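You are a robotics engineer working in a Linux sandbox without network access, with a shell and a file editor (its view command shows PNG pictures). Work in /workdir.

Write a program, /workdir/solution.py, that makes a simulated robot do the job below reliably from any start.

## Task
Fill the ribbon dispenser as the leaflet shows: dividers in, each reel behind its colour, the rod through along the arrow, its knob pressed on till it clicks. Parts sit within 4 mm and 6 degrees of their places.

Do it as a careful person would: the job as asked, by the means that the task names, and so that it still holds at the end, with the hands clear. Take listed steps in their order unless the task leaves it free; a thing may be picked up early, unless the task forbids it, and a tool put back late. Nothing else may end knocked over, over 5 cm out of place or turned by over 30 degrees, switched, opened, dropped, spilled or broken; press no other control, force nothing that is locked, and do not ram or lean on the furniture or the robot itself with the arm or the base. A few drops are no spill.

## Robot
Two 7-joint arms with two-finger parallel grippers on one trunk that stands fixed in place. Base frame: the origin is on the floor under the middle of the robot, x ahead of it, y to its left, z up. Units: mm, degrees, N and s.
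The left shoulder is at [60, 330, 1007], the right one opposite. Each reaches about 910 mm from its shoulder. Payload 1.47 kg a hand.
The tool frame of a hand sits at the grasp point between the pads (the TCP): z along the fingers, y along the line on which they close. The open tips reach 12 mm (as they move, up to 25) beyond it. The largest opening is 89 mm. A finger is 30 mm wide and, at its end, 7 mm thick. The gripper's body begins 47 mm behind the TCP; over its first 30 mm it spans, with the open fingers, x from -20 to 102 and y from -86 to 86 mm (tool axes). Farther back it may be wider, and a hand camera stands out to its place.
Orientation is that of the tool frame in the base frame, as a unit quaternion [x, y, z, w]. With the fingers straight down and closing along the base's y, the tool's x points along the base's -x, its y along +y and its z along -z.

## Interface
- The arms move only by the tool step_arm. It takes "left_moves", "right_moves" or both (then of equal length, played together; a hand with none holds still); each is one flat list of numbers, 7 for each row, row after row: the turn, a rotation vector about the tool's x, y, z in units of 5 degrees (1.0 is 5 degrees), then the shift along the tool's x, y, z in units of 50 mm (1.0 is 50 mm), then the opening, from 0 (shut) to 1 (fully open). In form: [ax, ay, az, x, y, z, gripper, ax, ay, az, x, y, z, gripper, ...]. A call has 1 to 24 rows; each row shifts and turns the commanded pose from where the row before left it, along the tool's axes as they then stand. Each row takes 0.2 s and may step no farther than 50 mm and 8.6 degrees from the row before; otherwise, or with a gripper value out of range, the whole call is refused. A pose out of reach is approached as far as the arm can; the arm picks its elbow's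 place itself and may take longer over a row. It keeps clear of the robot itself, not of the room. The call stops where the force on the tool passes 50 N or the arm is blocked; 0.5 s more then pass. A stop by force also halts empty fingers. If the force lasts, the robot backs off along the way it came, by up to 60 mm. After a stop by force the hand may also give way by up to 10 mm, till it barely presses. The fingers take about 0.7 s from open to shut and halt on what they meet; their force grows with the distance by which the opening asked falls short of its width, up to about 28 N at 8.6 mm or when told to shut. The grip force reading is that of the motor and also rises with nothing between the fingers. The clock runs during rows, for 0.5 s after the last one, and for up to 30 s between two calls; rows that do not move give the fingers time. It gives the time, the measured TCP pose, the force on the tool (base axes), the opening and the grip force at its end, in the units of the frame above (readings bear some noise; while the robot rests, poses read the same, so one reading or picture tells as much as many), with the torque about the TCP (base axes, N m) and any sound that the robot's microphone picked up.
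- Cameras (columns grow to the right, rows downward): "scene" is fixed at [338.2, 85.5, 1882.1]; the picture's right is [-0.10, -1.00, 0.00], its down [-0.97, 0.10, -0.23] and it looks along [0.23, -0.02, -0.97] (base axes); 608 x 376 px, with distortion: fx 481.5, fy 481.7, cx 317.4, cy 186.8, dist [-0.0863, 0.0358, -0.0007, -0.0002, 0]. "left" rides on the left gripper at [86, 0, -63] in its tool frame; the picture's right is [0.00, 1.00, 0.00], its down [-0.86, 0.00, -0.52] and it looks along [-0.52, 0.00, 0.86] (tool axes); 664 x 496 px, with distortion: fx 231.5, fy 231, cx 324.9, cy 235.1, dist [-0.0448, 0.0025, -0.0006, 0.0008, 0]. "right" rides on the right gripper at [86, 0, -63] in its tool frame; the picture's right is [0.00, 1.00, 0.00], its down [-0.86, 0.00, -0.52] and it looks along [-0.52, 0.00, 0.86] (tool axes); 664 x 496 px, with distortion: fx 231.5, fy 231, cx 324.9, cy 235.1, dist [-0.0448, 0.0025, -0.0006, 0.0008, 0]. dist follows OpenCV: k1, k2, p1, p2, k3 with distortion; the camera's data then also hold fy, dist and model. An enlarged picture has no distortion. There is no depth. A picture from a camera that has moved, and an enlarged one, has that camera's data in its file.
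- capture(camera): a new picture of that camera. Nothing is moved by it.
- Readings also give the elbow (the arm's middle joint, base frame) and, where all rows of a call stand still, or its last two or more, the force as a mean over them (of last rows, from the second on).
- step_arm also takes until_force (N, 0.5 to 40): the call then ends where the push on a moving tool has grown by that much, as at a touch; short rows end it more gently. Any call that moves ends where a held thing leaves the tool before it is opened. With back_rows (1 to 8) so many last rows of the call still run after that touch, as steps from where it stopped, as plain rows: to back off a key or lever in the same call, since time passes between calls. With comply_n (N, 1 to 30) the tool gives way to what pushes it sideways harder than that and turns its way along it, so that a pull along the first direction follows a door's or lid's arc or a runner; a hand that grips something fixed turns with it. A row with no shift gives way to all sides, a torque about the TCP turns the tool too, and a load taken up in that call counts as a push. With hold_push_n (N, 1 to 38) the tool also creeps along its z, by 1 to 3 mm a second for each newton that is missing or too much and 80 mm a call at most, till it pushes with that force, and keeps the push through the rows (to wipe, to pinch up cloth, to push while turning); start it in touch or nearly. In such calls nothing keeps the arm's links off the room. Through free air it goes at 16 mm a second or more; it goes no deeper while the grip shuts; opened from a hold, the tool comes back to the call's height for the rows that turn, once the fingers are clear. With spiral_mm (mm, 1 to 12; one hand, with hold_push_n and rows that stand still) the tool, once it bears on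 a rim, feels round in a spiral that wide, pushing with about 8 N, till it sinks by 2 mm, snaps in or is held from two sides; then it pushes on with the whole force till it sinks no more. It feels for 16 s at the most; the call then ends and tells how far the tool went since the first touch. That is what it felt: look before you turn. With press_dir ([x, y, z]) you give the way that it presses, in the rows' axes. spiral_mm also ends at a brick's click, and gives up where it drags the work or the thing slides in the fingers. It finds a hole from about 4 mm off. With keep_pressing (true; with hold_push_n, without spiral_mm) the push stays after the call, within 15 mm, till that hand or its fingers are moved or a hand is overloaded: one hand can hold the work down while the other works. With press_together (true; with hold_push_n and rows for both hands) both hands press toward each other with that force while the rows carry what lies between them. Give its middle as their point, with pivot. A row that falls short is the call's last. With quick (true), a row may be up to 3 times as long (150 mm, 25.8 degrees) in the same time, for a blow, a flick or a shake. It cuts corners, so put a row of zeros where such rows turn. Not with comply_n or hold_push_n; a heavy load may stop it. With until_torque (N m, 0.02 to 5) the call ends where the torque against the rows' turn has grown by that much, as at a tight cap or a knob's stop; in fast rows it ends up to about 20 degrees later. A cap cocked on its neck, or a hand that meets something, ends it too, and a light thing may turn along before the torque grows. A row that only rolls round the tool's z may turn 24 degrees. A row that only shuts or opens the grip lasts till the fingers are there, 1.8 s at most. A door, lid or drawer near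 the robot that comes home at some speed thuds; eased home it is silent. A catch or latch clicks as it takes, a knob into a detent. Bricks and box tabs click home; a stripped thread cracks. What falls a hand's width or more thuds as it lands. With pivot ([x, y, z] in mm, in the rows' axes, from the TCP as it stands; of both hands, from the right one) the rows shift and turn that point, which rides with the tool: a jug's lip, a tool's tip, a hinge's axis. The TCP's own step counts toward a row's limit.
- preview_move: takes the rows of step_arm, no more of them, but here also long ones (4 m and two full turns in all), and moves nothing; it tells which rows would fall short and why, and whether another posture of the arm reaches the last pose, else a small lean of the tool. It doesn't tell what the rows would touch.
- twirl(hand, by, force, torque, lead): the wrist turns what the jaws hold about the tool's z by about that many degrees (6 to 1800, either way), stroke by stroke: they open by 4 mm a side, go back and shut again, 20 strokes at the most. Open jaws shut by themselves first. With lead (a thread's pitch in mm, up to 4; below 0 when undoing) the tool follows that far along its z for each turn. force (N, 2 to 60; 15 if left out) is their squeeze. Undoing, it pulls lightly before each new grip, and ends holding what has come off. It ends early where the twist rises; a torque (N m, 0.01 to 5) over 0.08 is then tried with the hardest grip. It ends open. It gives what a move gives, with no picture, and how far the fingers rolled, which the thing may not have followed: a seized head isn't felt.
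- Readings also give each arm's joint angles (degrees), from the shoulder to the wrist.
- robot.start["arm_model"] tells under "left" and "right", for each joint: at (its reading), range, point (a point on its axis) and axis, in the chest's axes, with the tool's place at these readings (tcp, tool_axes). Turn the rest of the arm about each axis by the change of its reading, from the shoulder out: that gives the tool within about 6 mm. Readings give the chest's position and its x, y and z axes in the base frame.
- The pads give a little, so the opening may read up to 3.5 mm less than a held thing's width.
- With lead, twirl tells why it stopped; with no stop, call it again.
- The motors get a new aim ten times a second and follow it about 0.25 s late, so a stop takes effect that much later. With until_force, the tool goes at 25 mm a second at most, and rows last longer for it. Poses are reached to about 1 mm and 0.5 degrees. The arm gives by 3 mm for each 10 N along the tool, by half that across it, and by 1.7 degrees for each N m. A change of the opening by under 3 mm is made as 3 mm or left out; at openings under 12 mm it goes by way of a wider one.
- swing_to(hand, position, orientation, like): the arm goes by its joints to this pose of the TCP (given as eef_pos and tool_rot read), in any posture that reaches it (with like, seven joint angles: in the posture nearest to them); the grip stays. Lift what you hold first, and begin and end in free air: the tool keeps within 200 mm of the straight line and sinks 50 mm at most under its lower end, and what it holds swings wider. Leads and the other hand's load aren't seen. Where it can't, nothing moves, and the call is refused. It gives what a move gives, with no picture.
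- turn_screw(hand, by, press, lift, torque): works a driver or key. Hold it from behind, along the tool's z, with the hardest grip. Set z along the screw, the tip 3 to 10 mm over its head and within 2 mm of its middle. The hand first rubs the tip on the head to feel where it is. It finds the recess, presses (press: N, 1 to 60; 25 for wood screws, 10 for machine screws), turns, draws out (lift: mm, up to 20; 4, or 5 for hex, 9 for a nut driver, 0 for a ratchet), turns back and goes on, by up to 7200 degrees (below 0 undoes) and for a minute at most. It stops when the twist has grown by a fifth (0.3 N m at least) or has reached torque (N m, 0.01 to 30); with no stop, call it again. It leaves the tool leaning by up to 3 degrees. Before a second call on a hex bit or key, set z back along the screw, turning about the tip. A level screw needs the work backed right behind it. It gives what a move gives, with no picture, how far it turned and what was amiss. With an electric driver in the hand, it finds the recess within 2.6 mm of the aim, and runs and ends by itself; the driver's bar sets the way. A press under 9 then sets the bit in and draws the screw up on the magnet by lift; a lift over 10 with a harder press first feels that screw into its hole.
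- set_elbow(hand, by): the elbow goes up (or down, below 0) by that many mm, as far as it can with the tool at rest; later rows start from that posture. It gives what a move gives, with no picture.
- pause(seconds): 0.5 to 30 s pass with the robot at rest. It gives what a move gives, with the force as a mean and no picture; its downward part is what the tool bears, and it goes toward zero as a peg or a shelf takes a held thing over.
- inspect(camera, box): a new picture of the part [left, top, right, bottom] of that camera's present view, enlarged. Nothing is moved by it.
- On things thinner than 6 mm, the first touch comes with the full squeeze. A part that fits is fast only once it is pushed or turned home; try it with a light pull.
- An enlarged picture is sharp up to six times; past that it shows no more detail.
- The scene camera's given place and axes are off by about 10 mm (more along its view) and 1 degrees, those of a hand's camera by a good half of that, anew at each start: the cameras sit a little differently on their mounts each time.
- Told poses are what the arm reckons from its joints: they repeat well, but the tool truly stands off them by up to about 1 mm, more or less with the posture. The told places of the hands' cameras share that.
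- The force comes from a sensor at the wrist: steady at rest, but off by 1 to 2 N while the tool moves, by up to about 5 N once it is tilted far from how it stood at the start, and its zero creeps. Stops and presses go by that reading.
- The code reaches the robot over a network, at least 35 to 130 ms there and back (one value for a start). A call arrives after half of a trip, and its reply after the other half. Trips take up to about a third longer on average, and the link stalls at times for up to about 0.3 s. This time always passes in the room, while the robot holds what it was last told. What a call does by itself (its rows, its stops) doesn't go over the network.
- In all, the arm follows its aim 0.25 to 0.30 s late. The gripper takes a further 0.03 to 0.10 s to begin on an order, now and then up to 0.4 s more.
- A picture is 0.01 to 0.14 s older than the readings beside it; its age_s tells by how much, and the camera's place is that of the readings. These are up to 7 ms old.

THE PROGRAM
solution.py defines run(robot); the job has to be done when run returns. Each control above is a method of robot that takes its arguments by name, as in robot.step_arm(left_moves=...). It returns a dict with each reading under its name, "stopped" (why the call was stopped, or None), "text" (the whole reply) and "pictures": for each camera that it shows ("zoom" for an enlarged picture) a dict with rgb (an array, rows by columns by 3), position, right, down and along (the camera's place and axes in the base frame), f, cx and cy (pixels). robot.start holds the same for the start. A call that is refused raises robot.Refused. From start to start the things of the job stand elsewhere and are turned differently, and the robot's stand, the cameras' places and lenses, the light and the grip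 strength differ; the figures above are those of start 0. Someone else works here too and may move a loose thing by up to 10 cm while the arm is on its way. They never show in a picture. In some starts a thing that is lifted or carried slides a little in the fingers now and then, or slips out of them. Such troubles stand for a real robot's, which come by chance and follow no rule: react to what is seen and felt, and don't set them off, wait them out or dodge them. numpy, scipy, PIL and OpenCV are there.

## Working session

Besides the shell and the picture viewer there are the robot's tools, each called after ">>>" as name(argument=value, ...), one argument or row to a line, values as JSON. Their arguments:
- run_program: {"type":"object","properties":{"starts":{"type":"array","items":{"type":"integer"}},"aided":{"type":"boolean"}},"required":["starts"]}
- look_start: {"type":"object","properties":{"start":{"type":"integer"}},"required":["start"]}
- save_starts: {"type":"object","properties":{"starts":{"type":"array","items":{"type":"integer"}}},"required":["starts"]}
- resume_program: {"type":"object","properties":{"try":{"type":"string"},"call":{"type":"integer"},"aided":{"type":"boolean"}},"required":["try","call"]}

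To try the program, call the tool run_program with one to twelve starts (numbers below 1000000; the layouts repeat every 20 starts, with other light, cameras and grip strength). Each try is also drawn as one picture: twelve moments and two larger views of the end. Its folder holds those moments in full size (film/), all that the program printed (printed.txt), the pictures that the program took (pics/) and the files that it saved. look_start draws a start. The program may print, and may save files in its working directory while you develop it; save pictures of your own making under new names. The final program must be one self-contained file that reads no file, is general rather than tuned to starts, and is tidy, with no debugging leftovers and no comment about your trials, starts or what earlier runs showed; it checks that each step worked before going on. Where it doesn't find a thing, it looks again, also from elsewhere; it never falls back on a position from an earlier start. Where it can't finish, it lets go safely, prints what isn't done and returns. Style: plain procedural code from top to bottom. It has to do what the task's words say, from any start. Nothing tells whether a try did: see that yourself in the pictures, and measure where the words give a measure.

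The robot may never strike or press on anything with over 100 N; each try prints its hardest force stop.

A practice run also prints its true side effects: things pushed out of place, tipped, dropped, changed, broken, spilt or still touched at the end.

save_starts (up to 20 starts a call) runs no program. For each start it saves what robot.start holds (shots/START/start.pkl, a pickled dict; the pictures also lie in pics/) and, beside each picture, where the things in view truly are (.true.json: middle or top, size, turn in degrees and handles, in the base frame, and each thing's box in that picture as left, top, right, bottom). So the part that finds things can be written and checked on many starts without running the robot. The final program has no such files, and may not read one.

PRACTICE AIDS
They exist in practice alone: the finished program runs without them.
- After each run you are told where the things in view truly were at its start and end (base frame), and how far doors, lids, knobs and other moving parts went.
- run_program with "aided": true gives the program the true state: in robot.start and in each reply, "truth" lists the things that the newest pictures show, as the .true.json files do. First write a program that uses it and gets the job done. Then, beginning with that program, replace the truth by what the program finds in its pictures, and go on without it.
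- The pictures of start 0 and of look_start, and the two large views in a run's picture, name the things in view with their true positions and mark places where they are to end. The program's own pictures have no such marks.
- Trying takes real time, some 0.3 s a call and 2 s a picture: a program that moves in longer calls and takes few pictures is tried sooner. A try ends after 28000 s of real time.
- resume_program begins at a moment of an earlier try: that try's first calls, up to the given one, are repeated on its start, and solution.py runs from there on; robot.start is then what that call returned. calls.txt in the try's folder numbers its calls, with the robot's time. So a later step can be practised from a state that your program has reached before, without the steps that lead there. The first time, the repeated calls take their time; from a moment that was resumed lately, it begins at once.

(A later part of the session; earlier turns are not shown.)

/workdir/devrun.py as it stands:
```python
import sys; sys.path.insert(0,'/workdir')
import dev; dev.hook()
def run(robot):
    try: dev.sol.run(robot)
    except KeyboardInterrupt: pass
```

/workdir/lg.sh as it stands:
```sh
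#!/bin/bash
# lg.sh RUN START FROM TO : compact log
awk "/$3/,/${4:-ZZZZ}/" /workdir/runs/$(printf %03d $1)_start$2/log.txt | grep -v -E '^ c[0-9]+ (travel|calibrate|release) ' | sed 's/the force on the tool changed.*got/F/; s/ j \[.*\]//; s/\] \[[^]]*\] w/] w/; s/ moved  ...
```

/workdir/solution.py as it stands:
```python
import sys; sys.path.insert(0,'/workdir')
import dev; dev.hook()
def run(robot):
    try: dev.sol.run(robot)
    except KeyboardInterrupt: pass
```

```bash
cd /workdir && ls && wc -l src/* && cat inject.json && cat final.sh devmode.sh lg2.sh
```

```text
__pycache__
cal_fing.pkl
cal_frames.pkl
cal_mounts.pkl
dev.py
devmode.sh
devrun.py
final.sh
frame_x.npy
ft.py
ft2.py
g_fing.pkl
g_fing.py
g_frame.py
g_parts.py
geo.py
gfit.py
inject.json
lg.sh
lg2.sh
lib0.py
lib1.py
lint.py
m1.py
mont.py
my
pics
reg.py
rep.py
res.py
runs
shots
solution.py
src
src_016
src_planA
start0
t1.py
t10.py
t11.py
t12.py
t13.py
t14.py
t15.py
t16.py
t17.py
t18.py
t19.py
t2.py
t20.py
t21.py
t22.py
t23.py
t24.py
t25.py
t26.py
t27.py
t28.py
t3.py
t4.py
t5.py
t6.py
t7.py
t8.py
t9.py
tchk.py
tcol.py
treach.py
  115 src/a_base.py
   74 src/a_model.py
  158 src/b_fit.py
  256 src/c_robot.py
  286 src/d_find.py
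  252 src/e_hand.py
  242 src/f_steps.py
   58 src/z_run.py
 1441 total
{"seed":1,"divider":0.4,"lift":0,"carry":1,"end":0.65,"max":2,"stop":"insert_reel"}
#!/bin/bash
cd /workdir; cat src/*.py > solution.py; python -c "import solution" && wc -l solution.py
#!/bin/bash
cd /workdir; cp devrun.py solution.py
#!/bin/bash
# terse log: lg2.sh RUN START FROM TO
W=400 /workdir/lg.sh "$@" | grep -v -E 'witness FRAME|insert_divider FRAME|^ c[0-9]+ find|^>> let_go|^>> find|^>> free_spot' | sed -E 's/ err \[[^]]*\]//; s/; the commanded.*//; s/ pics / /; s/ yaw / y/; s/ tilt / t/; s/ribbon //; s/DIVIDER/DIV/; s/\.0\b//g' | awk '/locate_frame/ && !/q0.[0-7]/{next} {print}' | cut -c1-${W:-130}
```

```bash
cd /workdir && cat src/a_base.py src/a_model.py src/b_fit.py
```

```text
from itertools import product

import cv2
import numpy as np
from scipy.optimize import linear_sum_assignment
from scipy.spatial import ConvexHull
from scipy.spatial.transform import Rotation


# ---------------------------------------------------------------- poses and shapes

def pose(at=(0, 0, 0), turn=(0, 0, 0)):
    """4 x 4 pose from a place (mm) and a rotation vector (degrees)."""
    m = np.eye(4)
    m[:3, :3] = cv2.Rodrigues(np.radians(np.array(turn, float)))[0]
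    m[:3, 3] = at
    return m


def inv(m):
    return np.linalg.inv(m)


def apply(m, points):
    return np.asarray(points, float) @ m[:3, :3].T + m[:3, 3]


def turn_of(m):
    return Rotation.from_matrix(m[:3, :3]).as_rotvec(degrees=True)


def norm(v):
    return float(np.linalg.norm(v))


def unit(v):
    return np.asarray(v, float) / np.maximum(np.linalg.norm(v, axis=-1, keepdims=True), 1e-9)


def wrap(angle):
    return (angle + 180) % 360 - 180


def bearing(v):
    return float(np.degrees(np.arctan2(v[1], v[0])))


def lean_of(axis):
    """The angle between a direction and straight up."""
    return float(np.degrees(np.arccos(np.clip(axis[2], -1, 1))))


def solid(corners, gap):
    """Convex body. Each edge sample is a row: point, direction and the normals of the two faces."""
    corners = np.array(corners, float)
    hull = ConvexHull(corners)
    edges = []
    for i, face in enumerate(hull.simplices):
        for k, j in enumerate(hull.neighbors[i]):
            n1, n2 = hull.equations[i, :3], hull.equations[j, :3]
            if j > i and n1 @ n2 < 0.99999:
                a, b = corners[np.delete(face, k)]
                count = max(1, int(norm(b - a) / gap))
                edges += [[*(a + (b - a) * (t + 0.5) / count), *unit(b - a), *n1, *n2] for t in range(count)]
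    return {"corners": [corners], "planes": [np.unique(hull.equations.round(5), axis=0)], "edges": np.array(edges)}


def prism(x0, x1, outline, gap):
    return solid([(x, y, z) for x in (x0, x1) for y, z in outline], gap)


def block(x0, x1, y0, y1, z0, z1, gap=5):
    return prism(x0, x1, [(y0, z0), (y1, z0), (y1, z1), (y0, z1)], gap)


def lathe(profile, gap):
    """Round body about x from (x, radius) pairs."""
    angles = np.arange(32) * np.pi / 16
    return solid([(x, r * np.cos(a), r * np.sin(a)) for x, r in profile for a in angles], gap)


def rim(x, radius, facing):
    """The edge of a round hole about x."""
    rows = [[x, radius * np.cos(a), radius * np.sin(a), 0, -np.sin(a), np.cos(a), facing, 0, 0,
             0, -np.cos(a), -np.sin(a)] for a in np.arange(16) * np.pi / 8]
    return {"corners": [], "planes": [], "edges": np.array(rows)}


def join(*parts):
    """One shape from several, less the edges where they meet."""
    edges = []
    for part in parts:
        free = np.ones(len(part["edges"]), bool)
        for planes in (p for other in parts if other is not part and part["planes"] for p in other["planes"]):
            free &= (part["edges"][:, :3] @ planes[:, :3].T + planes[:, 3]).max(1) > 0.02
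        edges.append(part["edges"][free])
    return {"corners": [c for part in parts for c in part["corners"]],
            "planes": [p for part in parts for p in part["planes"]], "edges": np.vstack(edges)}


def lowest(shape, at):
    return float(apply(at, np.vstack(shape["corners"]))[:, 2].min())


def blocked(shape, points, eye):
    """Which points the shape hides from the eye, all in the shape's own axes."""
    hidden = np.zeros(len(points), bool)
    for planes in shape["planes"]:
        a = points @ planes[:, :3].T + planes[:, 3] + 0.05
        b = planes[:, :3] @ eye + planes[:, 3] + 0.05
        t = a / np.where(a == b, 1e-9, a - b)
        enter = np.where((a > 0) & (b <= 0), t, 0).max(1)
        leave = np.where((a <= 0) & (b > 0), t, 1).min(1)
        hidden |= (enter < leave) & ~((a > 0) & (b > 0)).any(1)
    return hidden


def gripper(opening):
    """The fingers as the hand's camera sees them, and the front edge of the gripper's body."""
    z = tip_reach(opening)
    parts = []
    for side in (-1, 1):
        y = side * opening / 2
        pad = [(k * x, y + side * t, z - back) for t in (0.05, 2) for k in (-1, 1)
               for x, back in ((14.6, 1.8), (12.8, 0), (14.6, 35.5), (12.8, 37.3))]
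        back = join(block(-16, 16, y + side * 2, y + side * 7, z - 39, z - 1.4, 1.5),
                    block(-7.8, 7.8, y + side * 7, y + side * 14, z - 39, z - 10.2, 1.5))
        back["edges"] = back["edges"][back["edges"][:, 2] > z - 27]
        parts += [solid(pad, 1.5), back]
    body = np.array([[24.45, y, -46.5, 0, 1, 0, 0, 0, -1, -1, 0, 0] for y in range(-22, 23, 2)])
    return join(*parts, {"corners": [], "planes": [], "edges": body})


def bulk(opening):
    """What a hand hides from view, with a little to spare."""
    z = tip_reach(opening)
    parts = [block(-38, 26, -55, 55, -260, -45, 999)]
    for side in (-1, 1):
        y = side * opening / 2
        parts += [block(-16.8, 16.8, y - side * 0.3, y + side * 8, z - 42, z + 0.8, 999),
                  solid([(x, y + side * t, z - 9.5) for x in (-9, 9) for t in (2, 15)]
                        + [(x, side * t, -46) for x in (-19, 19) for t in (2 + opening / 5, 66 + opening / 4)], 999)]
    return {"planes": [planes for part in parts for planes in part["planes"]]}


def outposts(opening):
    """The points of a hand that would meet something first: finger tips, links, body, camera and wrist."""
    z, y = tip_reach(opening), opening / 2
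    half = [(x, y + t, z) for x in (-15, 0, 15) for t in (1, 7)] + [(x, y + 14, z - 11) for x in (-9, 9)]
    half += [(x, 64 + y / 2, -47) for x in (-20, 20)]
    half += [(102, 25, -47), (102, 25, -85), (-45, 45, -120), (-50, 50, -250)]
    return np.array(half + [(x, -y, z) for x, y, z in half])


def tip_reach(opening):
    """How far the finger tips stand beyond the TCP; the fingers swing on 55 mm links."""
    return float(np.sqrt(55 ** 2 - (opening / 2 - 9) ** 2) - 30.95)


# The parts. Each has its origin on the rod's line, x along that line and z up.
AXIS = 36
HALF = 120
SLOTS = (-76, -38, 0, 38, 76)
BAYS = (-95, -57, -19, 19, 57, 95)
ROD_LENGTH = 254.5
FRAME = join(
    block(-120, 120, -37, 37, -36, -26, 6),
    *[prism(k * 112, k * 120, [(-37, -26), (37, -26), (37, 6), (21, 20), (-21, 20), (-37, 6)], 4) for k in (-1, 1)],
    *[block(-112, 112, k * 32, k * 37, -26, -10.5, 6) for k in (-1, 1)],
    *[block(max(x - 16.5, -112), x + 16.5 + (x > 90) / 2, k * 27.5, k * 32, -26, -11, 4)
      for x in BAYS for k in (-1, 1)],
    *[rim(k * x, 4.5, k * facing) for x, facing in ((112, -1), (120, 1)) for k in (-1, 1)])
DIVIDER = join(prism(-2, 2, [(-28.7, -26), (28.7, -26), (30.9, -23.8), (30.9, 6), (15, 20), (-15, 20), (-30.9, 6),
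                             (-30.9, -23.8)], 1.3), rim(-2, 5.5, -1), rim(2, 5.5, 1))
RACK = block(-8, 8, -33, 33, -27, -8)
REEL = join(lathe([(-10, 26), (-9, 26)], 2), lathe([(-9, 23.5), (9, 23.5)], 2), lathe([(9, 26), (10, 26)], 2),
            *[rim(k * 10, r, k) for k in (-1, 1) for r in (9, 14)])
ROD = join(lathe([(-18, 9), (-16, 11), (-1, 11), (0, 10)], 1.5),
           lathe([(0, 4), (ROD_LENGTH - 5.5, 4), (ROD_LENGTH, 1.8)], 3))
KNOB = join(lathe([(-9.5, 10), (-8.5, 11), (7.5, 11), (9.5, 9)], 1.2), rim(-9.5, 4.9, -1))

# Colours as hue, the doubt in it, and the least and the most saturation.
COLOURS = {"mat": (157, 14, 0.15, 0.5), "wood": (36, 8.5, 0.2, 0.68), "brown": (20.5, 7, 0.18, 0.8),
           "timber": (29, 15, 0.18, 0.68), "red": (-3, 11, 0.42, 1.2), "orange": (25, 10, 0.57, 1.2),
           "yellow": (52, 13, 0.48, 1.2), "green": (131, 12, 0.33, 1.2), "blue": (219, 16, 0.32, 1.2),
           "purple": (270, 20, 0.26, 1.2)}
MAT = np.float32([0.69, 1, 0.871])
RIBBONS = ("red", "orange", "yellow", "green", "blue", "purple")
ABOUT = pose(turn=(0, 0, 180))


# ---------------------------------------------------------------- fitting shapes to pictures

COARSE = (5, 3, 2, 1.3, 0.8, 0.5, 0.3, 0.25)
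FINE = (0.8, 0.5, 0.3, 0.25, 0.2)


def project(view, points):
    local = apply(inv(view["camera"]), points)
    return local[..., :2] / np.maximum(local[..., 2:], 1.0) * view["f"] + view["centre"]


def on_level(view, pixels, height):
    """Where the rays through these pixels meet a level plane."""
    flat = (np.asarray(pixels, float) - view["centre"]) / view["f"]
    rays = np.concatenate([flat, np.ones_like(flat[..., :1])], -1) @ view["camera"][:3, :3].T
    eye = view["camera"][:3, 3]
    return eye + rays * (height - eye[2]) / np.minimum(rays[..., 2:], -0.05)


def sample(image, pixels):
    pixels = pixels.astype(np.float32)
    return cv2.remap(image, pixels[..., 0], pixels[..., 1], cv2.INTER_LINEAR, borderMode=cv2.BORDER_REPLICATE)


def tint(view, colour):
    """How surely each pixel has that colour, from 0 to 1. Brown is yellower in the shade, and pale wood in glare;
    orange is more vivid than brown."""
    if colour not in view["tints"]:
        hue, saturation, value = cv2.split(view["hsv"])
        if colour == "black":
            sure = (0.36 - value) / 0.12
        elif colour == "frame":
            sure = np.maximum(tint(view, "wood"), 0.7 * (1 - tint(view, "mat")) * (1 - tint(view, "black")))
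        else:
            middle, width, least, most = COLOURS[colour]
            vivid = (saturation + 0.4 * value - 0.82) / 0.06
            if colour == "brown":
                hue = hue - 20 * np.maximum(0.4 - value, 0)
            elif colour in ("wood", "timber"):
                hue = np.clip(middle, hue - 130 * np.maximum(value - 0.8, 0), hue)
            sure = np.minimum((width - abs(wrap(hue - middle))) / 3, (saturation - least) / 0.06)
            sure = np.minimum(sure, (most - saturation) / 0.06)
            sure = np.minimum(sure, {"brown": -vivid, "orange": vivid}.get(colour, 1)) + 0.5
        view["tints"][colour] = np.clip(sure, 0, 1).astype(np.float32)
    return view["tints"][colour]


def seen_edges(view, shape, at, others):
    """The shape's edge points in view, their pixels, outward normals there, and which lie on its outline."""
    eye = apply(inv(at), view["camera"][:3, 3])
    edges = shape["edges"]
    sight = unit(eye - edges[:, :3])
    front1, front2 = (edges[:, 6:9] * sight).sum(1), (edges[:, 9:] * sight).sum(1)
    sharp = (edges[:, 6:9] * edges[:, 9:]).sum(1) < 0.9
    pixels = project(view, apply(at, edges[:, :3]))
    height, width = view["rgb"].shape[:2]
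    keep = ((front1 * front2 <= 0) | (sharp & (front1 > 0))) & (abs((edges[:, 3:6] * sight).sum(1)) < 0.97)
    keep &= (pixels > 4).all(1) & (pixels < (width - 5, height - 5)).all(1)
    keep[keep] = ~blocked(shape, edges[keep, :3], eye)
    for other, where in others:
        into = inv(where) @ at
        keep[keep] = ~blocked(other, apply(into, edges[keep, :3]), apply(into, eye))
    edges, sight, pixels = edges[keep], sight[keep], pixels[keep]
    out = unit(np.cross(edges[:, 3:6], sight))
    out *= np.where((out * (edges[:, 6:9] + edges[:, 9:])).sum(1) < 0, -1, 1)[:, None]
    outline = ~blocked(shape, eye + 3 * (edges[:, :3] + 0.4 * out - eye), eye)
    normals = unit(project(view, apply(at, edges[:, :3] + 0.1 * edges[:, 3:6])) - pixels)[:, ::-1] * (1, -1)
    away = project(view, apply(at, edges[:, :3] + 0.1 * out)) - pixels
    return edges[:, :3], pixels, normals * np.where((normals * away).sum(1) < 0, -1, 1)[:, None], outline


def match_edges(view, shape, at, colour, spread, others):
    """For each edge point, how many pixels off the picture shows that edge, and how clearly."""
    points, pixels, normals, outline = seen_edges(view, shape, at, others)
    keep = outline | (spread < 1.1)
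    if keep.sum() < 4:
        return None
    points, pixels, normals, outline = points[keep], pixels[keep], normals[keep], outline[keep]
    zoom = view["f"] / np.median(np.linalg.norm(apply(at, points) - view["camera"][:3, 3], axis=1))
    width = max(spread * zoom, 1.0)
    steps = np.arange(-int(2.5 * width) - 5, int(2.5 * width) + 6)
    line = pixels[:, None] + normals[:, None] * steps[:, None]
    along = (normals[:, ::-1] * (1, -1))[:, None]
    rgb = sum(sample(view["rgb"], line + k * along) for k in (-1.5, 0, 1.5)) / 3
    slope = np.linalg.norm(rgb[:, 4:-2] - rgb[:, 2:-4], axis=2)
    clear = slope / (slope + 0.06 * (rgb[:, 3:-3].mean(2) + 30))
    own, mat = sample(tint(view, colour), line), sample(tint(view, "mat"), line)
    contrast = np.maximum(own[:, :-6] - own[:, 6:], 0.6 * (mat[:, 6:] - mat[:, :-6]) * (colour != "frame"))
    if colour == "brown":
        light = rgb.sum(2) + 1
        contrast = np.maximum(contrast, own[:, :-6] * np.minimum(3 - 3 * light[:, :-6] / light[:, 6:], 0.7))
    clear *= np.where(outline[:, None], 0.15 + np.clip(contrast, 0, 0.85), 0.6)
    clear[:, 1:-1] *= (slope[:, 1:-1] >= slope[:, 2:]) & (slope[:, 1:-1] > slope[:, :-2])
    best = 1 + (clear * np.exp(-0.5 * (steps[3:-3] / width) ** 2))[:, 1:-1].argmax(1)
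    rows = np.arange(len(points))
    a, b, c = (slope[rows, best + k] for k in (-1, 0, 1))
    offset = steps[3:-3][best] + np.clip(0.5 * (a - c) / np.minimum(a - 2 * b + c, -1e-6), -0.5, 0.5)
    return {"points": points, "pixels": pixels, "normals": normals, "outline": outline, "offset": offset,
            "clear": clear[rows, best], "width": np.full(len(rows), width), "zoom": np.full(len(rows), zoom)}


def fit(sights, at, freedom, colour, spreads, others=()):
    """Refine a pose from (view, shape) pairs. Freedom is the doubt in its own x, y, z, then in the turns about them.
    Gives the pose and the share of its outline that the pictures bear out."""
    freedom = np.maximum(np.array(freedom, float), 1e-4)
    x = np.zeros(6)
    for spread in spreads:
        now = at @ pose(x[:3], x[3:])
        nudged = [at @ pose(y[:3], y[3:]) for y in x + 0.01 * np.eye(6)]
        found = []
        for view, shape in sights:
            m = match_edges(view, shape, now, colour, spread, [*others, *view["hidden by"]])
            if m:
                m["rate"] = np.stack([((project(view, apply(n, m["points"])) - m["pixels"]) * m["normals"]).sum(1)
                                      for n in nudged], 1) / 0.01
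                found.append(m)
        if not found:
            return now, 0.0
        m = {key: np.concatenate([f[key] for f in found]) for key in found[0]}
        step = np.zeros(6)
        for cut in (2.5, 1.5, 1.0, 0.8, 0.8, 0.8):
            miss = m["offset"] - m["rate"] @ step
            weight = m["clear"] ** 2 / (1 + (miss / (cut * m["width"])) ** 2) ** 2 / m["width"] ** 2
            normal = m["rate"].T @ (m["rate"] * weight[:, None]) + np.diag(freedom ** -2)
            step = np.linalg.solve(normal, m["rate"].T @ (weight * m["offset"]) - x / freedom ** 2)
        x += step
    good = (m["clear"] > 0.25) & (abs(miss) < np.maximum(0.6 * m["zoom"], 1.2))
    return at @ pose(x[:3], x[3:]), float(good[m["outline"]].sum() / max(m["outline"].sum(), 8))


def best_fit(sights, tries, freedom, colour, others=()):
    """The best fit from several guesses; a later guess has to be clearly better."""
    fits = [fit(sights, guess, freedom, colour, COARSE, others) for guess in tries]
    return next(f for f in fits if f[1] >= max(share for _, share in fits) - 0.04)


def silhouette(view, shape, at, corner, size):
    mask = np.zeros(size[::-1], np.uint8)
    for corners in shape["corners"]:
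        outline = cv2.convexHull(np.int32(16 * (project(view, apply(at, corners)) - corner)))
        cv2.fillConvexPoly(mask, outline, 1, shift=4)
    return mask


def likeness(view, image, shape, at, reach):
    """Slide the shape level, by up to reach pixels, to where its silhouette best covers the image's bright part."""
    pixels = project(view, apply(at, np.vstack(shape["corners"])))
    corner = pixels.min(0).astype(int) - 4
    size = np.minimum(pixels.max(0).astype(int) + 6 - corner, 500)
    inner = silhouette(view, shape, at, corner, size)
    ring = cv2.dilate(inner, np.ones((7, 7), np.uint8)) - inner
    window = cv2.warpAffine(image, np.float32(np.c_[np.eye(2), reach - corner]), tuple(size + 2 * reach))
    pattern = np.float32(inner / max(inner.sum(), 1) - ring / max(ring.sum(), 1))
    _, score, _, place = cv2.minMaxLoc(cv2.matchTemplate(window, pattern, cv2.TM_CCORR))
    origin = project(view, at[:3, 3]) + place - reach
    return score, pose(on_level(view, origin, at[2, 3]) - at[:3, 3]) @ at
```

```bash
cd /workdir && cat src/c_robot.py src/e_hand.py
```

```text
# ---------------------------------------------------------------- the robot

HANDS = ("left", "right")
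SIDE = {"left": 1, "right": -1}
OTHER = {"left": "right", "right": "left"}
MOUNT = pose((86, 0, -63), (0, -31.17, 0)) @ pose(turn=(0, 0, 90))
STATE = {}


def call(name, **arguments):
    try:
        reply = getattr(STATE["robot"], name)(**arguments)
    except STATE["robot"].Refused as refusal:
        raise RuntimeError(f"{name} was refused: {refusal}") from refusal
    STATE["reading"].update(reply)
    return reply


def reading(hand, what):
    return STATE["reading"][f"{hand}_{what}"]


def tool(hand):
    return pose(reading(hand, "eef_pos"), Rotation.from_quat(reading(hand, "tool_rot")).as_rotvec(degrees=True))


def aimed(at, heading, pitch=0):
    """Tool pose with the fingers down and the camera toward the heading; pitch leans the fingers that way."""
    return pose(at, (0, 0, heading)) @ pose(turn=(180, 0, 0)) @ pose(turn=(0, pitch, 0))


def grasp(tips, heading, pitch, width):
    """The tool pose that has the finger tips at that place once they are shut on that width."""
    return aimed(tips, heading, pitch) @ pose((0, 0, -tip_reach(width)))


def shifted(m, by):
    return pose(by) @ m


def heading_of(m):
    return bearing(m[:3, 1]) + 90


def from_shoulder(hand, m):
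    return m[:3, 3] - (60, SIDE[hand] * 330, 1007)


def twist(hand, m):
    """About how far the last joint stands from the middle of its range."""
    return wrap(heading_of(m) - bearing(from_shoulder(hand, m)))


def stretch(hand, m):
    """How far the arm has to stretch for a tool pose; it ends at about 640."""
    wrist = from_shoulder(hand, m) - 247 * m[:3, 2]
    along = wrist @ m[:3, 2]
    return float(np.hypot(along, norm(wrist - along * m[:3, 2]) - 76))


def chain(hand, angles):
    """The tool pose at these joint angles, and a point on each joint's axis with its direction."""
    start = STATE["robot"].start
    model = start["arm_model"][hand]
    m, end = pose(start["chest position"]), pose(model["tcp"])
    m[:3, :3], end[:3, :3] = np.transpose(start["chest axes"]), np.transpose(model["tool_axes"])
    points, axes = [], []
    for point, axis, change in zip(np.array(model["point"]), unit(model["axis"]), np.subtract(angles, model["at"])):
        points.append(apply(m, point))
        axes.append(m[:3, :3] @ axis)
        m = m @ pose(point, axis * change) @ pose(-point)
    return m @ end, np.array(points), np.array(axes)


def posture(hand, goal):
    """Joint angles for a tool pose with the elbow up, or None if there are none."""
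    side = SIDE[hand]
    angles = np.array([-side * bearing(from_shoulder(hand, goal)), 20, 0, 110, 0, 55, side * twist(hand, goal)])
    for _ in range(25):
        m, points, axes = chain(hand, angles)
        miss = np.r_[goal[:3, 3] - m[:3, 3], 4 * turn_of(goal @ inv(m))]
        rate = np.vstack([np.radians(np.cross(axes, m[:3, 3] - points)).T, 4 * axes.T])
        pull = np.array([0, 0, 0.05, 0, 0.005, 0, 0])
        step = np.linalg.solve(rate.T @ rate + np.diag(pull + 0.02), rate.T @ miss - pull * angles)
        angles = angles + step / max(1, abs(step).max() / 20)
    low, high = np.transpose(STATE["robot"].start["arm_model"][hand]["range"])
    return angles if norm(miss) < 3 and (angles > low + 5).all() and (angles < high - 5).all() else None


def aim(hand):
    """The pose that the arm was last told, from which its next rows count."""
    return STATE["aim"][hand]


def note_aim(hand, told):
    """Keep track of the told pose, drawn toward the reading so that errors don't add up. True if the arm got there."""
    off = inv(told) @ tool(hand)
    there = norm(off[:3, 3]) < 3 and norm(turn_of(off)) < 1.5
    STATE["aim"][hand] = told @ pose(off[:3, 3] / 2, turn_of(off) / 2) if there else tool(hand)
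    return there


def route(hand, start, heading, goals, step):
    """The poses along straight lines through the goals, turning from that heading the way that the wrist allows."""
    way = [start]
    for goal in goals:
        start, end = way[-1], bearing(from_shoulder(hand, goal)) + twist(hand, goal)
        lean = pose(turn=(0, 0, -heading)) @ start
        change = turn_of(inv(lean) @ pose(turn=(0, 0, -end)) @ goal)
        count = int(np.ceil(max(norm((goal - start)[:3, 3]) / step, (abs(end - heading) + norm(change)) / 8, 1)))
        for share in np.arange(1, count + 1) / count:
            way.append(pose(turn=(0, 0, heading + (end - heading) * share)) @ lean @ pose(turn=change * share))
            way[-1][:3, 3] = (start + (goal - start) * share)[:3, 3]
        heading = end
    return way


def move(hand, *goals, opening=None, step=45, rest=2, **options):
    """Go through the goals and stand still for some rows. True if the hand got to the last goal."""
    if opening is not None:
        STATE["opening"][hand] = float(np.clip(opening / 89, 0, 1))
    middle = bearing(from_shoulder(hand, aim(hand))) + SIDE[hand] * reading(hand, "joint angles")[6]
    way = route(hand, aim(hand), middle + wrap(heading_of(aim(hand)) - middle), goals, step)
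    way += way[-1:] * rest
    for first in range(0, len(way) - 1, 24):
        part = way[first:first + 25]
        rows = [inv(a) @ b for a, b in zip(part, part[1:])]
        flat = [float(v) for row in rows for v in (*turn_of(row) / 5, *row[:3, 3] / 50, STATE["opening"][hand])]
        reply = call("step_arm", **{f"{hand}_moves": flat}, **options)
        STATE["heard"] += reply["text"]
        if reply["stopped"]:
            fine = [shifted(a, (b - a)[:3, 3] * t) for a, b in zip(part, part[1:]) for t in np.linspace(0, 1, 30)]
            note_aim(hand, min(fine, key=lambda m: norm((m - tool(hand))[:3, 3])))
            return False
        if not note_aim(hand, part[-1]) and norm((part[-1] - tool(hand))[:3, 3]) > 10:
            return False
    return norm((way[-1] - tool(hand))[:3, 3]) < 3


def go(hand, *goals, **options):
    """A move that has to get there."""
    if not move(hand, *goals, **options):
        raise RuntimeError(f"the {hand} hand was stopped, or lost what it held")


def jaws(hand, opening):
    move(hand, opening=opening, rest=3)
    return reading(hand, "gripper_width")


def above(m):
    """The same tool pose at a height where nothing stands."""
    return shifted(m, (0, 0, max(0, STATE["table"] + 165 - m[2, 3])))


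def reaches(hand, goal):
    """Whether the arm gets to this tool pose and to above it, with its wrist clear of the trunk."""
    x, y, _ = apply(goal, (0, 0, -247))
    if not 175 < stretch(hand, goal) < 630 or (x < 250 and SIDE[hand] * y < 150):
        return False
    return all(posture(hand, m) is not None for m in (goal, above(goal)))


def failures(m):
    """How often something went wrong at about this tool pose."""
    return sum(norm((m - old)[:3, 3]) < 15 and norm(turn_of(inv(old) @ m)) < 25 for old in STATE["failed"])


def crossing(hand, start, goal):
    """The goals by which the arm gets across without running out of reach: turning on the way, after it or before."""
    heading = bearing(from_shoulder(hand, start)) + twist(hand, start)
    for goals in ([goal], [shifted(start, (goal - start)[:3, 3]), goal], [shifted(goal, (start - goal)[:3, 3]), goal]):
        if all(170 < stretch(hand, m) < 633 for m in route(hand, start, heading, goals, 60)):
            return goals
    return None


def travel(hand, goal, opening=None):
    """With an empty hand: go up to where nothing stands, across by the joints, and down to the goal."""
    start, end = above(aim(hand)), above(goal)
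    angles = posture(hand, end)
    if angles is None or posture(hand, goal) is None:
        raise RuntimeError(f"the {hand} arm does not reach {goal[:3, 3].round()}")
    if norm((goal - aim(hand))[:3, 3]) < 2 and norm(turn_of(inv(goal) @ aim(hand))) < 1:
        return None if opening in (None, 89 * STATE["opening"][hand]) else jaws(hand, opening)
    STATE["failed"].append(goal)
    if start[2, 3] > aim(hand)[2, 3] + 3:
        move(hand, start, rest=0)
    if norm((end - start)[:3, 3]) > 60 or abs(angles - reading(hand, "joint angles")).max() > 25:
        call("swing_to", hand=hand, position=end[:3, 3].tolist(), like=angles.tolist(),
             orientation=Rotation.from_matrix(end[:3, :3]).as_quat().tolist())
        if not note_aim(hand, end):
            raise RuntimeError(f"the {hand} arm was stopped on its way")
    go(hand, end, goal, opening=opening, step=35)
    STATE["failed"].pop()


def park(hand):
    travel(hand, aimed((430, STATE["middle"] / 2 + SIDE[hand] * 460, 1000), 0, 10))


def viewpoint(target, heading, slope, distance, upward=5):
    """The tool pose from which the camera sees the target along that heading, sloping so far from straight down.
    It keeps far enough for the fingers to clear what stands on the table."""
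    m, sight = aimed((0, 0, 0), heading, slope + upward), aimed((0, 0, 0), heading, slope)[:3, 2]
    distance = max(distance, (target[2] - STATE["table"] - 192) / sight[2])
    return shifted(m, target - distance * sight - apply(m, MOUNT[:3, 3]))


def look(hand, shape=None, at=None, margin=15, box=(0, 0, 664, 496)):
    """A picture from the hand's camera, enlarged on a shape if one is given."""
    now = tool(hand)
    camera = now @ STATE["mount"][hand]
    if shape is not None:
        lens = STATE["robot"].start["pictures"][hand]
        points = apply(inv(camera) @ at, np.vstack(shape["corners"]))
        flat = points[:, :2] / np.maximum(points[:, 2:], 20)
        flat *= np.maximum(1 - 0.04 * (flat ** 2).sum(1, keepdims=True), 0.8)
        flat = flat * lens["f"] + (lens["cx"], lens["cy"])
        spare = margin * lens["f"] / max(points[:, 2].mean(), 20)
        low, high = np.clip(flat.min(0) - spare, 0, (664, 496)), np.clip(flat.max(0) + spare, 0, (664, 496))
        half = np.clip(max((high - low) / (4, 3)), 28, 165) * np.array([2, 1.5])
        middle = np.clip((low + high) / 2, half, (664, 496) - half)
        box = (*middle - half, *middle + half)
    picture = call("inspect", camera=hand, box=[int(v) for v in box])["pictures"]["zoom"]
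    rgb = picture["rgb"].astype(np.float32) / STATE["white"][hand]
    return {"rgb": cv2.GaussianBlur(rgb, (0, 0), 0.8), "tints": {}, "size": np.array(rgb.shape[1::-1]),
            "hsv": cv2.cvtColor(cv2.GaussianBlur(rgb, (0, 0), 1.2) / 255, cv2.COLOR_RGB2HSV),
            "f": picture["f"], "centre": np.array([picture["cx"], picture["cy"]]), "camera": camera,
            "hidden by": [(bulk(reading(h, "gripper_width")), tool(h)) for h in HANDS]}


def calibrate(hand):
    """Find how the camera sits on the hand from the fingers in its pictures, and its colour cast from the green mat."""
    for place in ((540, 230, 980), (500, 130, 1020), (520, 350, 1020)):
        travel(hand, aimed(np.array(place) * (1, SIDE[hand], 1), 0, 35))
        view = look(hand)
        hue, saturation, _ = cv2.split(view["hsv"])
        green = view["rgb"][(abs(hue - 145) < 50) & (abs(saturation - 0.32) < 0.18)]
        if len(green) < 5000:
            continue
        cast = np.median(green, axis=0) / MAT
        STATE["white"][hand] *= cast / cast.mean()
        sights = []
        for opening, box in ((89, (130, 215, 530, 495)), (45, (190, 240, 470, 450)), (13, (130, 215, 530, 495)),
                             (13, (220, 250, 440, 415))):
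            width = jaws(hand, opening)
            sights.append(({**look(hand, box=box), "camera": MOUNT, "hidden by": []}, gripper(width)))
        at, _ = fit(sights[:1], np.eye(4), (6, 6, 6, 0, 0, 0), "black", (8, 6, 4, 3, 2))
        at, share = fit(sights, at, (4, 4, 4, 0.7, 0.7, 0.7), "black", (3, 2, 1.2, 1.2, 0.6, 0.4, 0.3, 0.2, 0.2, 0.2))
        if share > 0.65:
            STATE["mount"][hand] = inv(at) @ MOUNT
            return
    raise RuntimeError(f"the {hand} camera does not show its fingers and the mat clearly")


# ---------------------------------------------------------------- taking, carrying and putting down

def snags(m, opening, heights):
    """How many points of the hand would be among things of these heights; the table, leaflet and wall count most."""
    points = apply(m, outposts(opening))
    x, y, z = (points - (0, 0, STATE["table"])).T
    fixed = (z < -2) | (y > STATE["wall"]) | (x > STATE["back"] + 10 + z / 4)
    return 100 * fixed.sum() + ((z < heights[cells(points)] - 2) & (x > STATE["front"] + 20)).sum()


def spun(part, at):
    """The poses about its own axis in which a part looks the same as at this one."""
    if part["kind"] == "divider":
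        return [at]
    level = at @ pose(turn=(-np.degrees(np.arctan2(at[2, 1], at[2, 2])), 0, 0))
    return [level @ pose(turn=(spin, 0, 0)) for spin in range(0, 360, 20)]


def strikes(points):
    """How many pieces of the frame, and of what sits in it, hold any of these points."""
    count = 0
    for shape, at in assembly() if over_frame(points, 5).any() else ():
        local = apply(inv(at), points)
        count += sum(((local @ planes[:, :3].T + planes[:, 3]).max(1) < 0.3).any() for planes in shape["planes"])
    return count


def cost_of(hand, m, width, heights):
    """How awkward a tool pose is for taking something: what the hand may meet, its lean, and earlier failures."""
    lean = lean_of(-m[:3, 2])
    if max(stretch(hand, m), stretch(hand, shifted(m, (0, 0, 70)))) > 630 or abs(m[2, 1]) > 0.7 or lean > 66:
        return 1000
    swept = [apply(shifted(m, (0, 0, z)), outposts(width + spare)) for z, spare in ((0, 1), (0, 7), (0, 13), (12, 13))]
    failed = failures(m) + failures(shifted(m, (0, 0, 65)))
    cost = snags(m, width + 14, heights) * (1 + 2 * (lean > 25)) + lean ** 2 / 150 + 20 * failed
    return cost + 60 * min(strikes(np.vstack(swept)), 2)


def working_grips(part, at):
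    """The grips with which a part can go straight into the frame; a reel in there is gripped amid its bay."""
    seat = STATE["frame"] @ part["seat"]
    x, y, _ = apply(inv(STATE["frame"]), at[:3, 3])
    between = part["kind"] == "reel" and abs(x) < HALF and abs(y) < 8 and abs(at[2, 0]) < 0.1
    aside = STATE["frame"][:3, 0] * (min(BAYS, key=lambda bay: abs(bay - x)) - x) * between
    ways = spun(part, at) + ([] if part["entry"] else spun(part, at @ ABOUT))
    return [(norm(turn_of(inv(seat) @ m)) / 20, part["hand"], m, inv(m) @ shifted(m @ part["grip"], aside),
             part["width"], None) for m in ways if m[2, 2] > 0.8]


def aloft(part, at):
    """The same pose just clear of the things on the table."""
    return shifted(at, (0, 0, max(0, STATE["table"] + 70 - lowest(part["shape"], at))))


def free_spot(hand, part, held, rest, start):
    """A pose on the bare mat, tilted like rest, to which this hand can bring the part, and where its own hand can
    take it again, upright or so as to stand it up."""
    heights = np.where(over_frame(GRID, 8), 66, cv2.dilate(STATE["heights"], np.ones((3, 3), np.uint8)) * 1.1)
    space = cv2.distanceTransform(np.uint8((heights < 1) & ~in_line(30)), cv2.DIST_L2, 3)[::4, ::4] * CELL
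    spots, space = GRID[::4, ::4][space > part["across"] / 2 + 12], space[space > part["across"] / 2 + 12]
    rest = shifted(rest, (0, 0, STATE["table"] - lowest(part["shape"], rest)))
    first = heading_of(start @ inv(held)) - heading_of(rest @ inv(held))
    turns = [pose(turn=(0, 0, first + yaw)) @ rest for yaw in sorted(range(-180, 180, 30), key=abs)]
    far = np.maximum(np.linalg.norm(spots - (60, SIDE[part["hand"]] * 330), axis=1) - 560, 0)
    order = np.argsort(np.linalg.norm(spots - start[:2, 3], axis=1) - 4 * np.minimum(space, 70) + 2 * far)
    for (x, y), turn in product(spots[order[:250]], turns):
        at = shifted(turn, (x, y, 0))
        later = at @ part["grip"] if at[2, 2] > 0.9 else aimed(at[:3, 3] + (0, 0, 24), bearing(-at[:3, 2]), 35)
        holds = ((hand, at @ inv(held)), (part["hand"], later))
        if all(max(stretch(h, m), stretch(h, shifted(m, (0, 0, 70)))) < 622 for h, m in holds):
            if all(not snags(m, part["across"] + 14, heights) and reaches(h, m) for h, m in holds):
                if crossing(hand, *(aloft(part, end) @ inv(held) for end in (start, at))):
                    return at
    return None


def off_ground(part, at, grip, width, clear):
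    """The grip, raised as far as it takes for the finger tips to be that much above the part's lowest point."""
    tips = apply(at @ grip, [(x, y * width / 2, tip_reach(width)) for x in (-14, 14) for y in (-1, 1)])
    return inv(at) @ shifted(at @ grip, (0, 0, max(0, lowest(part["shape"], at) + clear - tips[:, 2].min())))


def passing_grips(part, at):
    """The grips with which a part can be stood on the mat, or else be laid there in a handier way."""
    grips = [(15, m, part["grip"], part["width"], pose()) for m in spun(part, at) if m[2, 2] > 0.8 and part["rests"]]
    on_mat = lowest(part["shape"], at) < STATE["table"] + 3 and not over_frame(at[:3, 3], 25)
    for m, (middle, width, depth), flip in product(spun(part, at), part["pinches"], (pose(), ABOUT)):
        for pitch in range(0, 360, 15) if abs((m @ middle)[2, 1]) < 0.7 else ():
            grip = middle @ flip @ grasp((0, 0, 0), 0, pitch, width) @ pose((0, 0, depth))
            for rest in (pose(turn=turn) for turn in part["rests"]):
                lean = lean_of(-(rest @ grip)[:3, 2])
                if max(lean, lean_of(-(m @ grip)[:3, 2])) < 66 and abs((rest @ grip)[2, 1]) < 0.1:
                    cost = 20 + lean ** 2 / 300 + (rest[2, 2] < 0.9) * (35 + 40 * on_mat)
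                    grips.append((cost, m, off_ground(part, rest, off_ground(part, m, grip, width, -0.4), width, 1),
                                  width, rest))
    return [(cost + 3 * (hand != part["hand"]), hand, *way) for cost, *way in grips for hand in HANDS]


def pick(part, at, grips):
    """Take the part by the best of these grips, and set it on the mat unless that is its working grip."""
    known = (np.linalg.norm(GRID - at[:2, 3], axis=2) < part["across"] / 2 + 4) | over_frame(GRID, 0)
    heights = np.where(known, 0, STATE["heights"])
    grips = sorted(((cost + cost_of(hand, m @ grip, width, heights), hand, m, grip, width, rest)
                    for cost, hand, m, grip, width, rest in grips), key=lambda g: g[0])
    no_room = []
    for cost, hand, m, grip, width, rest in grips:
        way = None if rest is None else (hand, width, *(rest @ grip)[2, :3].round(1))
        if cost > 180 or way in no_room or not reaches(hand, m @ grip):
            continue
        spot = None if rest is None else free_spot(hand, part, inv(grip), rest, m)
        if rest is None or spot is not None:
            park(OTHER[hand])
            take(hand, part, m, grip, width)
            return None if spot is None else put_down(hand, spot)
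        no_room.append(way)
    raise RuntimeError(f"the {part['name']} lies where no hand can take it")


def take(hand, part, at, grip, width):
    """Look at the part from close by, go down beside it by feel, shut the fingers and check what they hold.
    Where they shut on a little more than its width, they have its cradle too, and take it higher up."""
    opening, closing = width + (24 if width < 10 else 13), (at @ grip)[:3, 1]
    up = unit((0, 0, 1) - closing * closing[2])
    travel(hand, shifted(at @ grip, 65 * up), min(opening + 20, 89))
    idle = reading(hand, "ft_force")[2]
    at, share = review(look(hand, part["shape"], at, 20), part, at)
    if share < 0.45:
        raise RuntimeError(f"the {part['name']} is not where it was")
    goal = at @ grip
    STATE["failed"].append(goal)
    go(hand, shifted(goal, 40 * up), opening=opening, rest=1)
    move(hand, goal, step=8, until_force=4)
    if tool(hand)[2, 3] - goal[2, 3] > 3.5:
        raise RuntimeError(f"the fingers met something beside the {part['name']}")
    if 0.5 < jaws(hand, 0) - width < 3.5:
        jaws(hand, opening)
        move(hand, shifted(aim(hand), 2 * up))
        jaws(hand, 0)
    if not -2.5 < reading(hand, "gripper_width") - width < 1.2:
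        raise RuntimeError(f"the fingers did not shut on the {part['name']}")
    held = inv(tool(hand)) @ at
    held[:3, :3], held[1, 3] = inv(grip)[:3, :3], inv(grip)[1, 3]
    STATE["held"][hand] = (part, held)
    STATE["failed"].pop()
    lift(hand, idle)


def fetch(part):
    """End with the part in its own hand, in the grip that it needs."""
    for _ in range(4):
        at = find(part)
        at = face_hole(part, at) if part["kind"] == "knob" else at
        pick(part, at, working_grips(part, at) + passing_grips(part, at))
        if part["hand"] in STATE["held"]:
            return
    raise RuntimeError(f"the {part['name']} does not lie so that it can be put in")


def steer(hand, *poses, **options):
    """Move the held part through these poses. True if it got there."""
    part, held = STATE["held"][hand]
    width = reading(hand, "gripper_width")
    there = move(hand, *(at @ inv(held) for at in poses), **options)
    part["near"] = (tool(hand) @ held)[:2, 3]
    if reading(hand, "gripper_width") < width - 2.5:
        del STATE["held"][hand]
        raise RuntimeError(f"the {part['name']} slipped out")
    return there


def carry(hand, at):
    """Bring the held part to above this pose, slowly. What is threaded is first drawn back along the rod's line."""
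    part, held = STATE["held"][hand]
    seat = STATE["frame"] @ part["seat"]
    x, y, z = apply(inv(seat), (aim(hand) @ held)[:3, 3])
    if part["entry"] and abs(y) < 12 and abs(z) < 30 and -0.5 < x / part["entry"] < 1:
        steer(hand, shifted(aim(hand) @ held, seat[:3, 0] * (part["entry"] - x)), step=8)
    start, end = (aloft(part, m) @ inv(held) for m in (aim(hand) @ held, at))
    goals = crossing(hand, start, end)
    if goals is not None:
        steer(hand, *(m @ held for m in (start, *goals)), step=16)
    if norm((end - tool(hand))[:3, 3]) > 8:
        raise RuntimeError(f"the {part['name']} did not get to its place")


def lift(hand, idle):
    """Lift what was just taken. The parts weigh little: if the hand bears more, it sets everything back."""
    (part, held), taken = STATE["held"][hand], aim(hand)
    carry(hand, taken @ held)
    if idle - reading(hand, "ft_force")[2] > 1.5:
        steer(hand, taken @ held, step=8, until_force=5)
        release(hand)
        STATE["failed"].append(taken)
        raise RuntimeError(f"something heavy came up with the {part['name']}")


def regard(hand, views=()):
    """Measure how the part sits in the fingers now: it may have slid between the pads, and a long one turned."""
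    part, held = STATE["held"][hand]
    now, closing = tool(hand), abs(held[1, :3])
    if part["kind"] != "divider" or not views:
        views = [*views, look(hand, part["shape"], now @ held, 12)]
    down = now[:3, :3].T @ (0, 0, -1)
    turns = {"rod": (0, -2.5, 2.5, -5, 5, -7.5, 7.5, -10, 10), "divider": (0, -10, 10)}.get(part["kind"], (0,))
    tries = [now @ pose(down * slide + (0, 0, 12), (0, turn, 0)) @ pose((0, 0, -12)) @ held
             for slide in (0, 4) for turn in turns]
    freedom = (*3.2 - 3 * closing, *0.25 + 4 * closing * (len(turns) > 1))
    sights = [(view, part["shape"]) for view in views]
    at, share = best_fit(sights, tries, freedom, part["colour"], assembly(part["name"]))
    if share < 0.3:
        raise RuntimeError(f"the {part['name']} does not sit in the fingers as it should")
    STATE["held"][hand] = (part, inv(now) @ at)


def release(hand, spare=12):
    STATE["held"].pop(hand, None)
    jaws(hand, min(reading(hand, "gripper_width") + spare, 89))
    move(hand, shifted(aim(hand), (0, 0, 70)), step=15, rest=0)


def put_down(hand, spot):
    """Lower the held part on to the spot by feel, and let go."""
    carry(hand, spot)
    if STATE["held"][hand][0]["kind"] != "divider" or reading(hand, "gripper_width") > 10:
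        regard(hand)
    if steer(hand, shifted(spot, (0, 0, 20)), step=10, until_force=4, rest=0):
        steer(hand, shifted(spot, (0, 0, -3)), step=3, until_force=2.5)
    release(hand)


def let_go(trouble=None):
    """Put down whatever is held, free the fingers and take the hands away."""
    if trouble:
        print(f"Trouble: {trouble}.")
    for hand in sorted(HANDS, key=lambda h: h in STATE["held"]):
        if hand in STATE["held"] and STATE["held"][hand][0].get("rests"):
            part, held = STATE["held"][hand]
            at = aim(hand) @ held
            rest = max((pose(turn=turn) for turn in part["rests"]), key=lambda m: m[2, :3] @ at[2, :3])
            spot = free_spot(hand, part, held, rest, at)
            try:
                if spot is not None:
                    put_down(hand, spot)
            except RuntimeError as trouble:
                print(f"Trouble: {trouble}.")
        if hand in STATE["held"]:
            move(hand, shifted(aim(hand), (0, 0, STATE["table"] - aim(hand)[2, 3])), step=5, until_force=3)
        if aim(hand)[2, 3] < STATE["table"] + 160:
            release(hand)
        park(hand)
```

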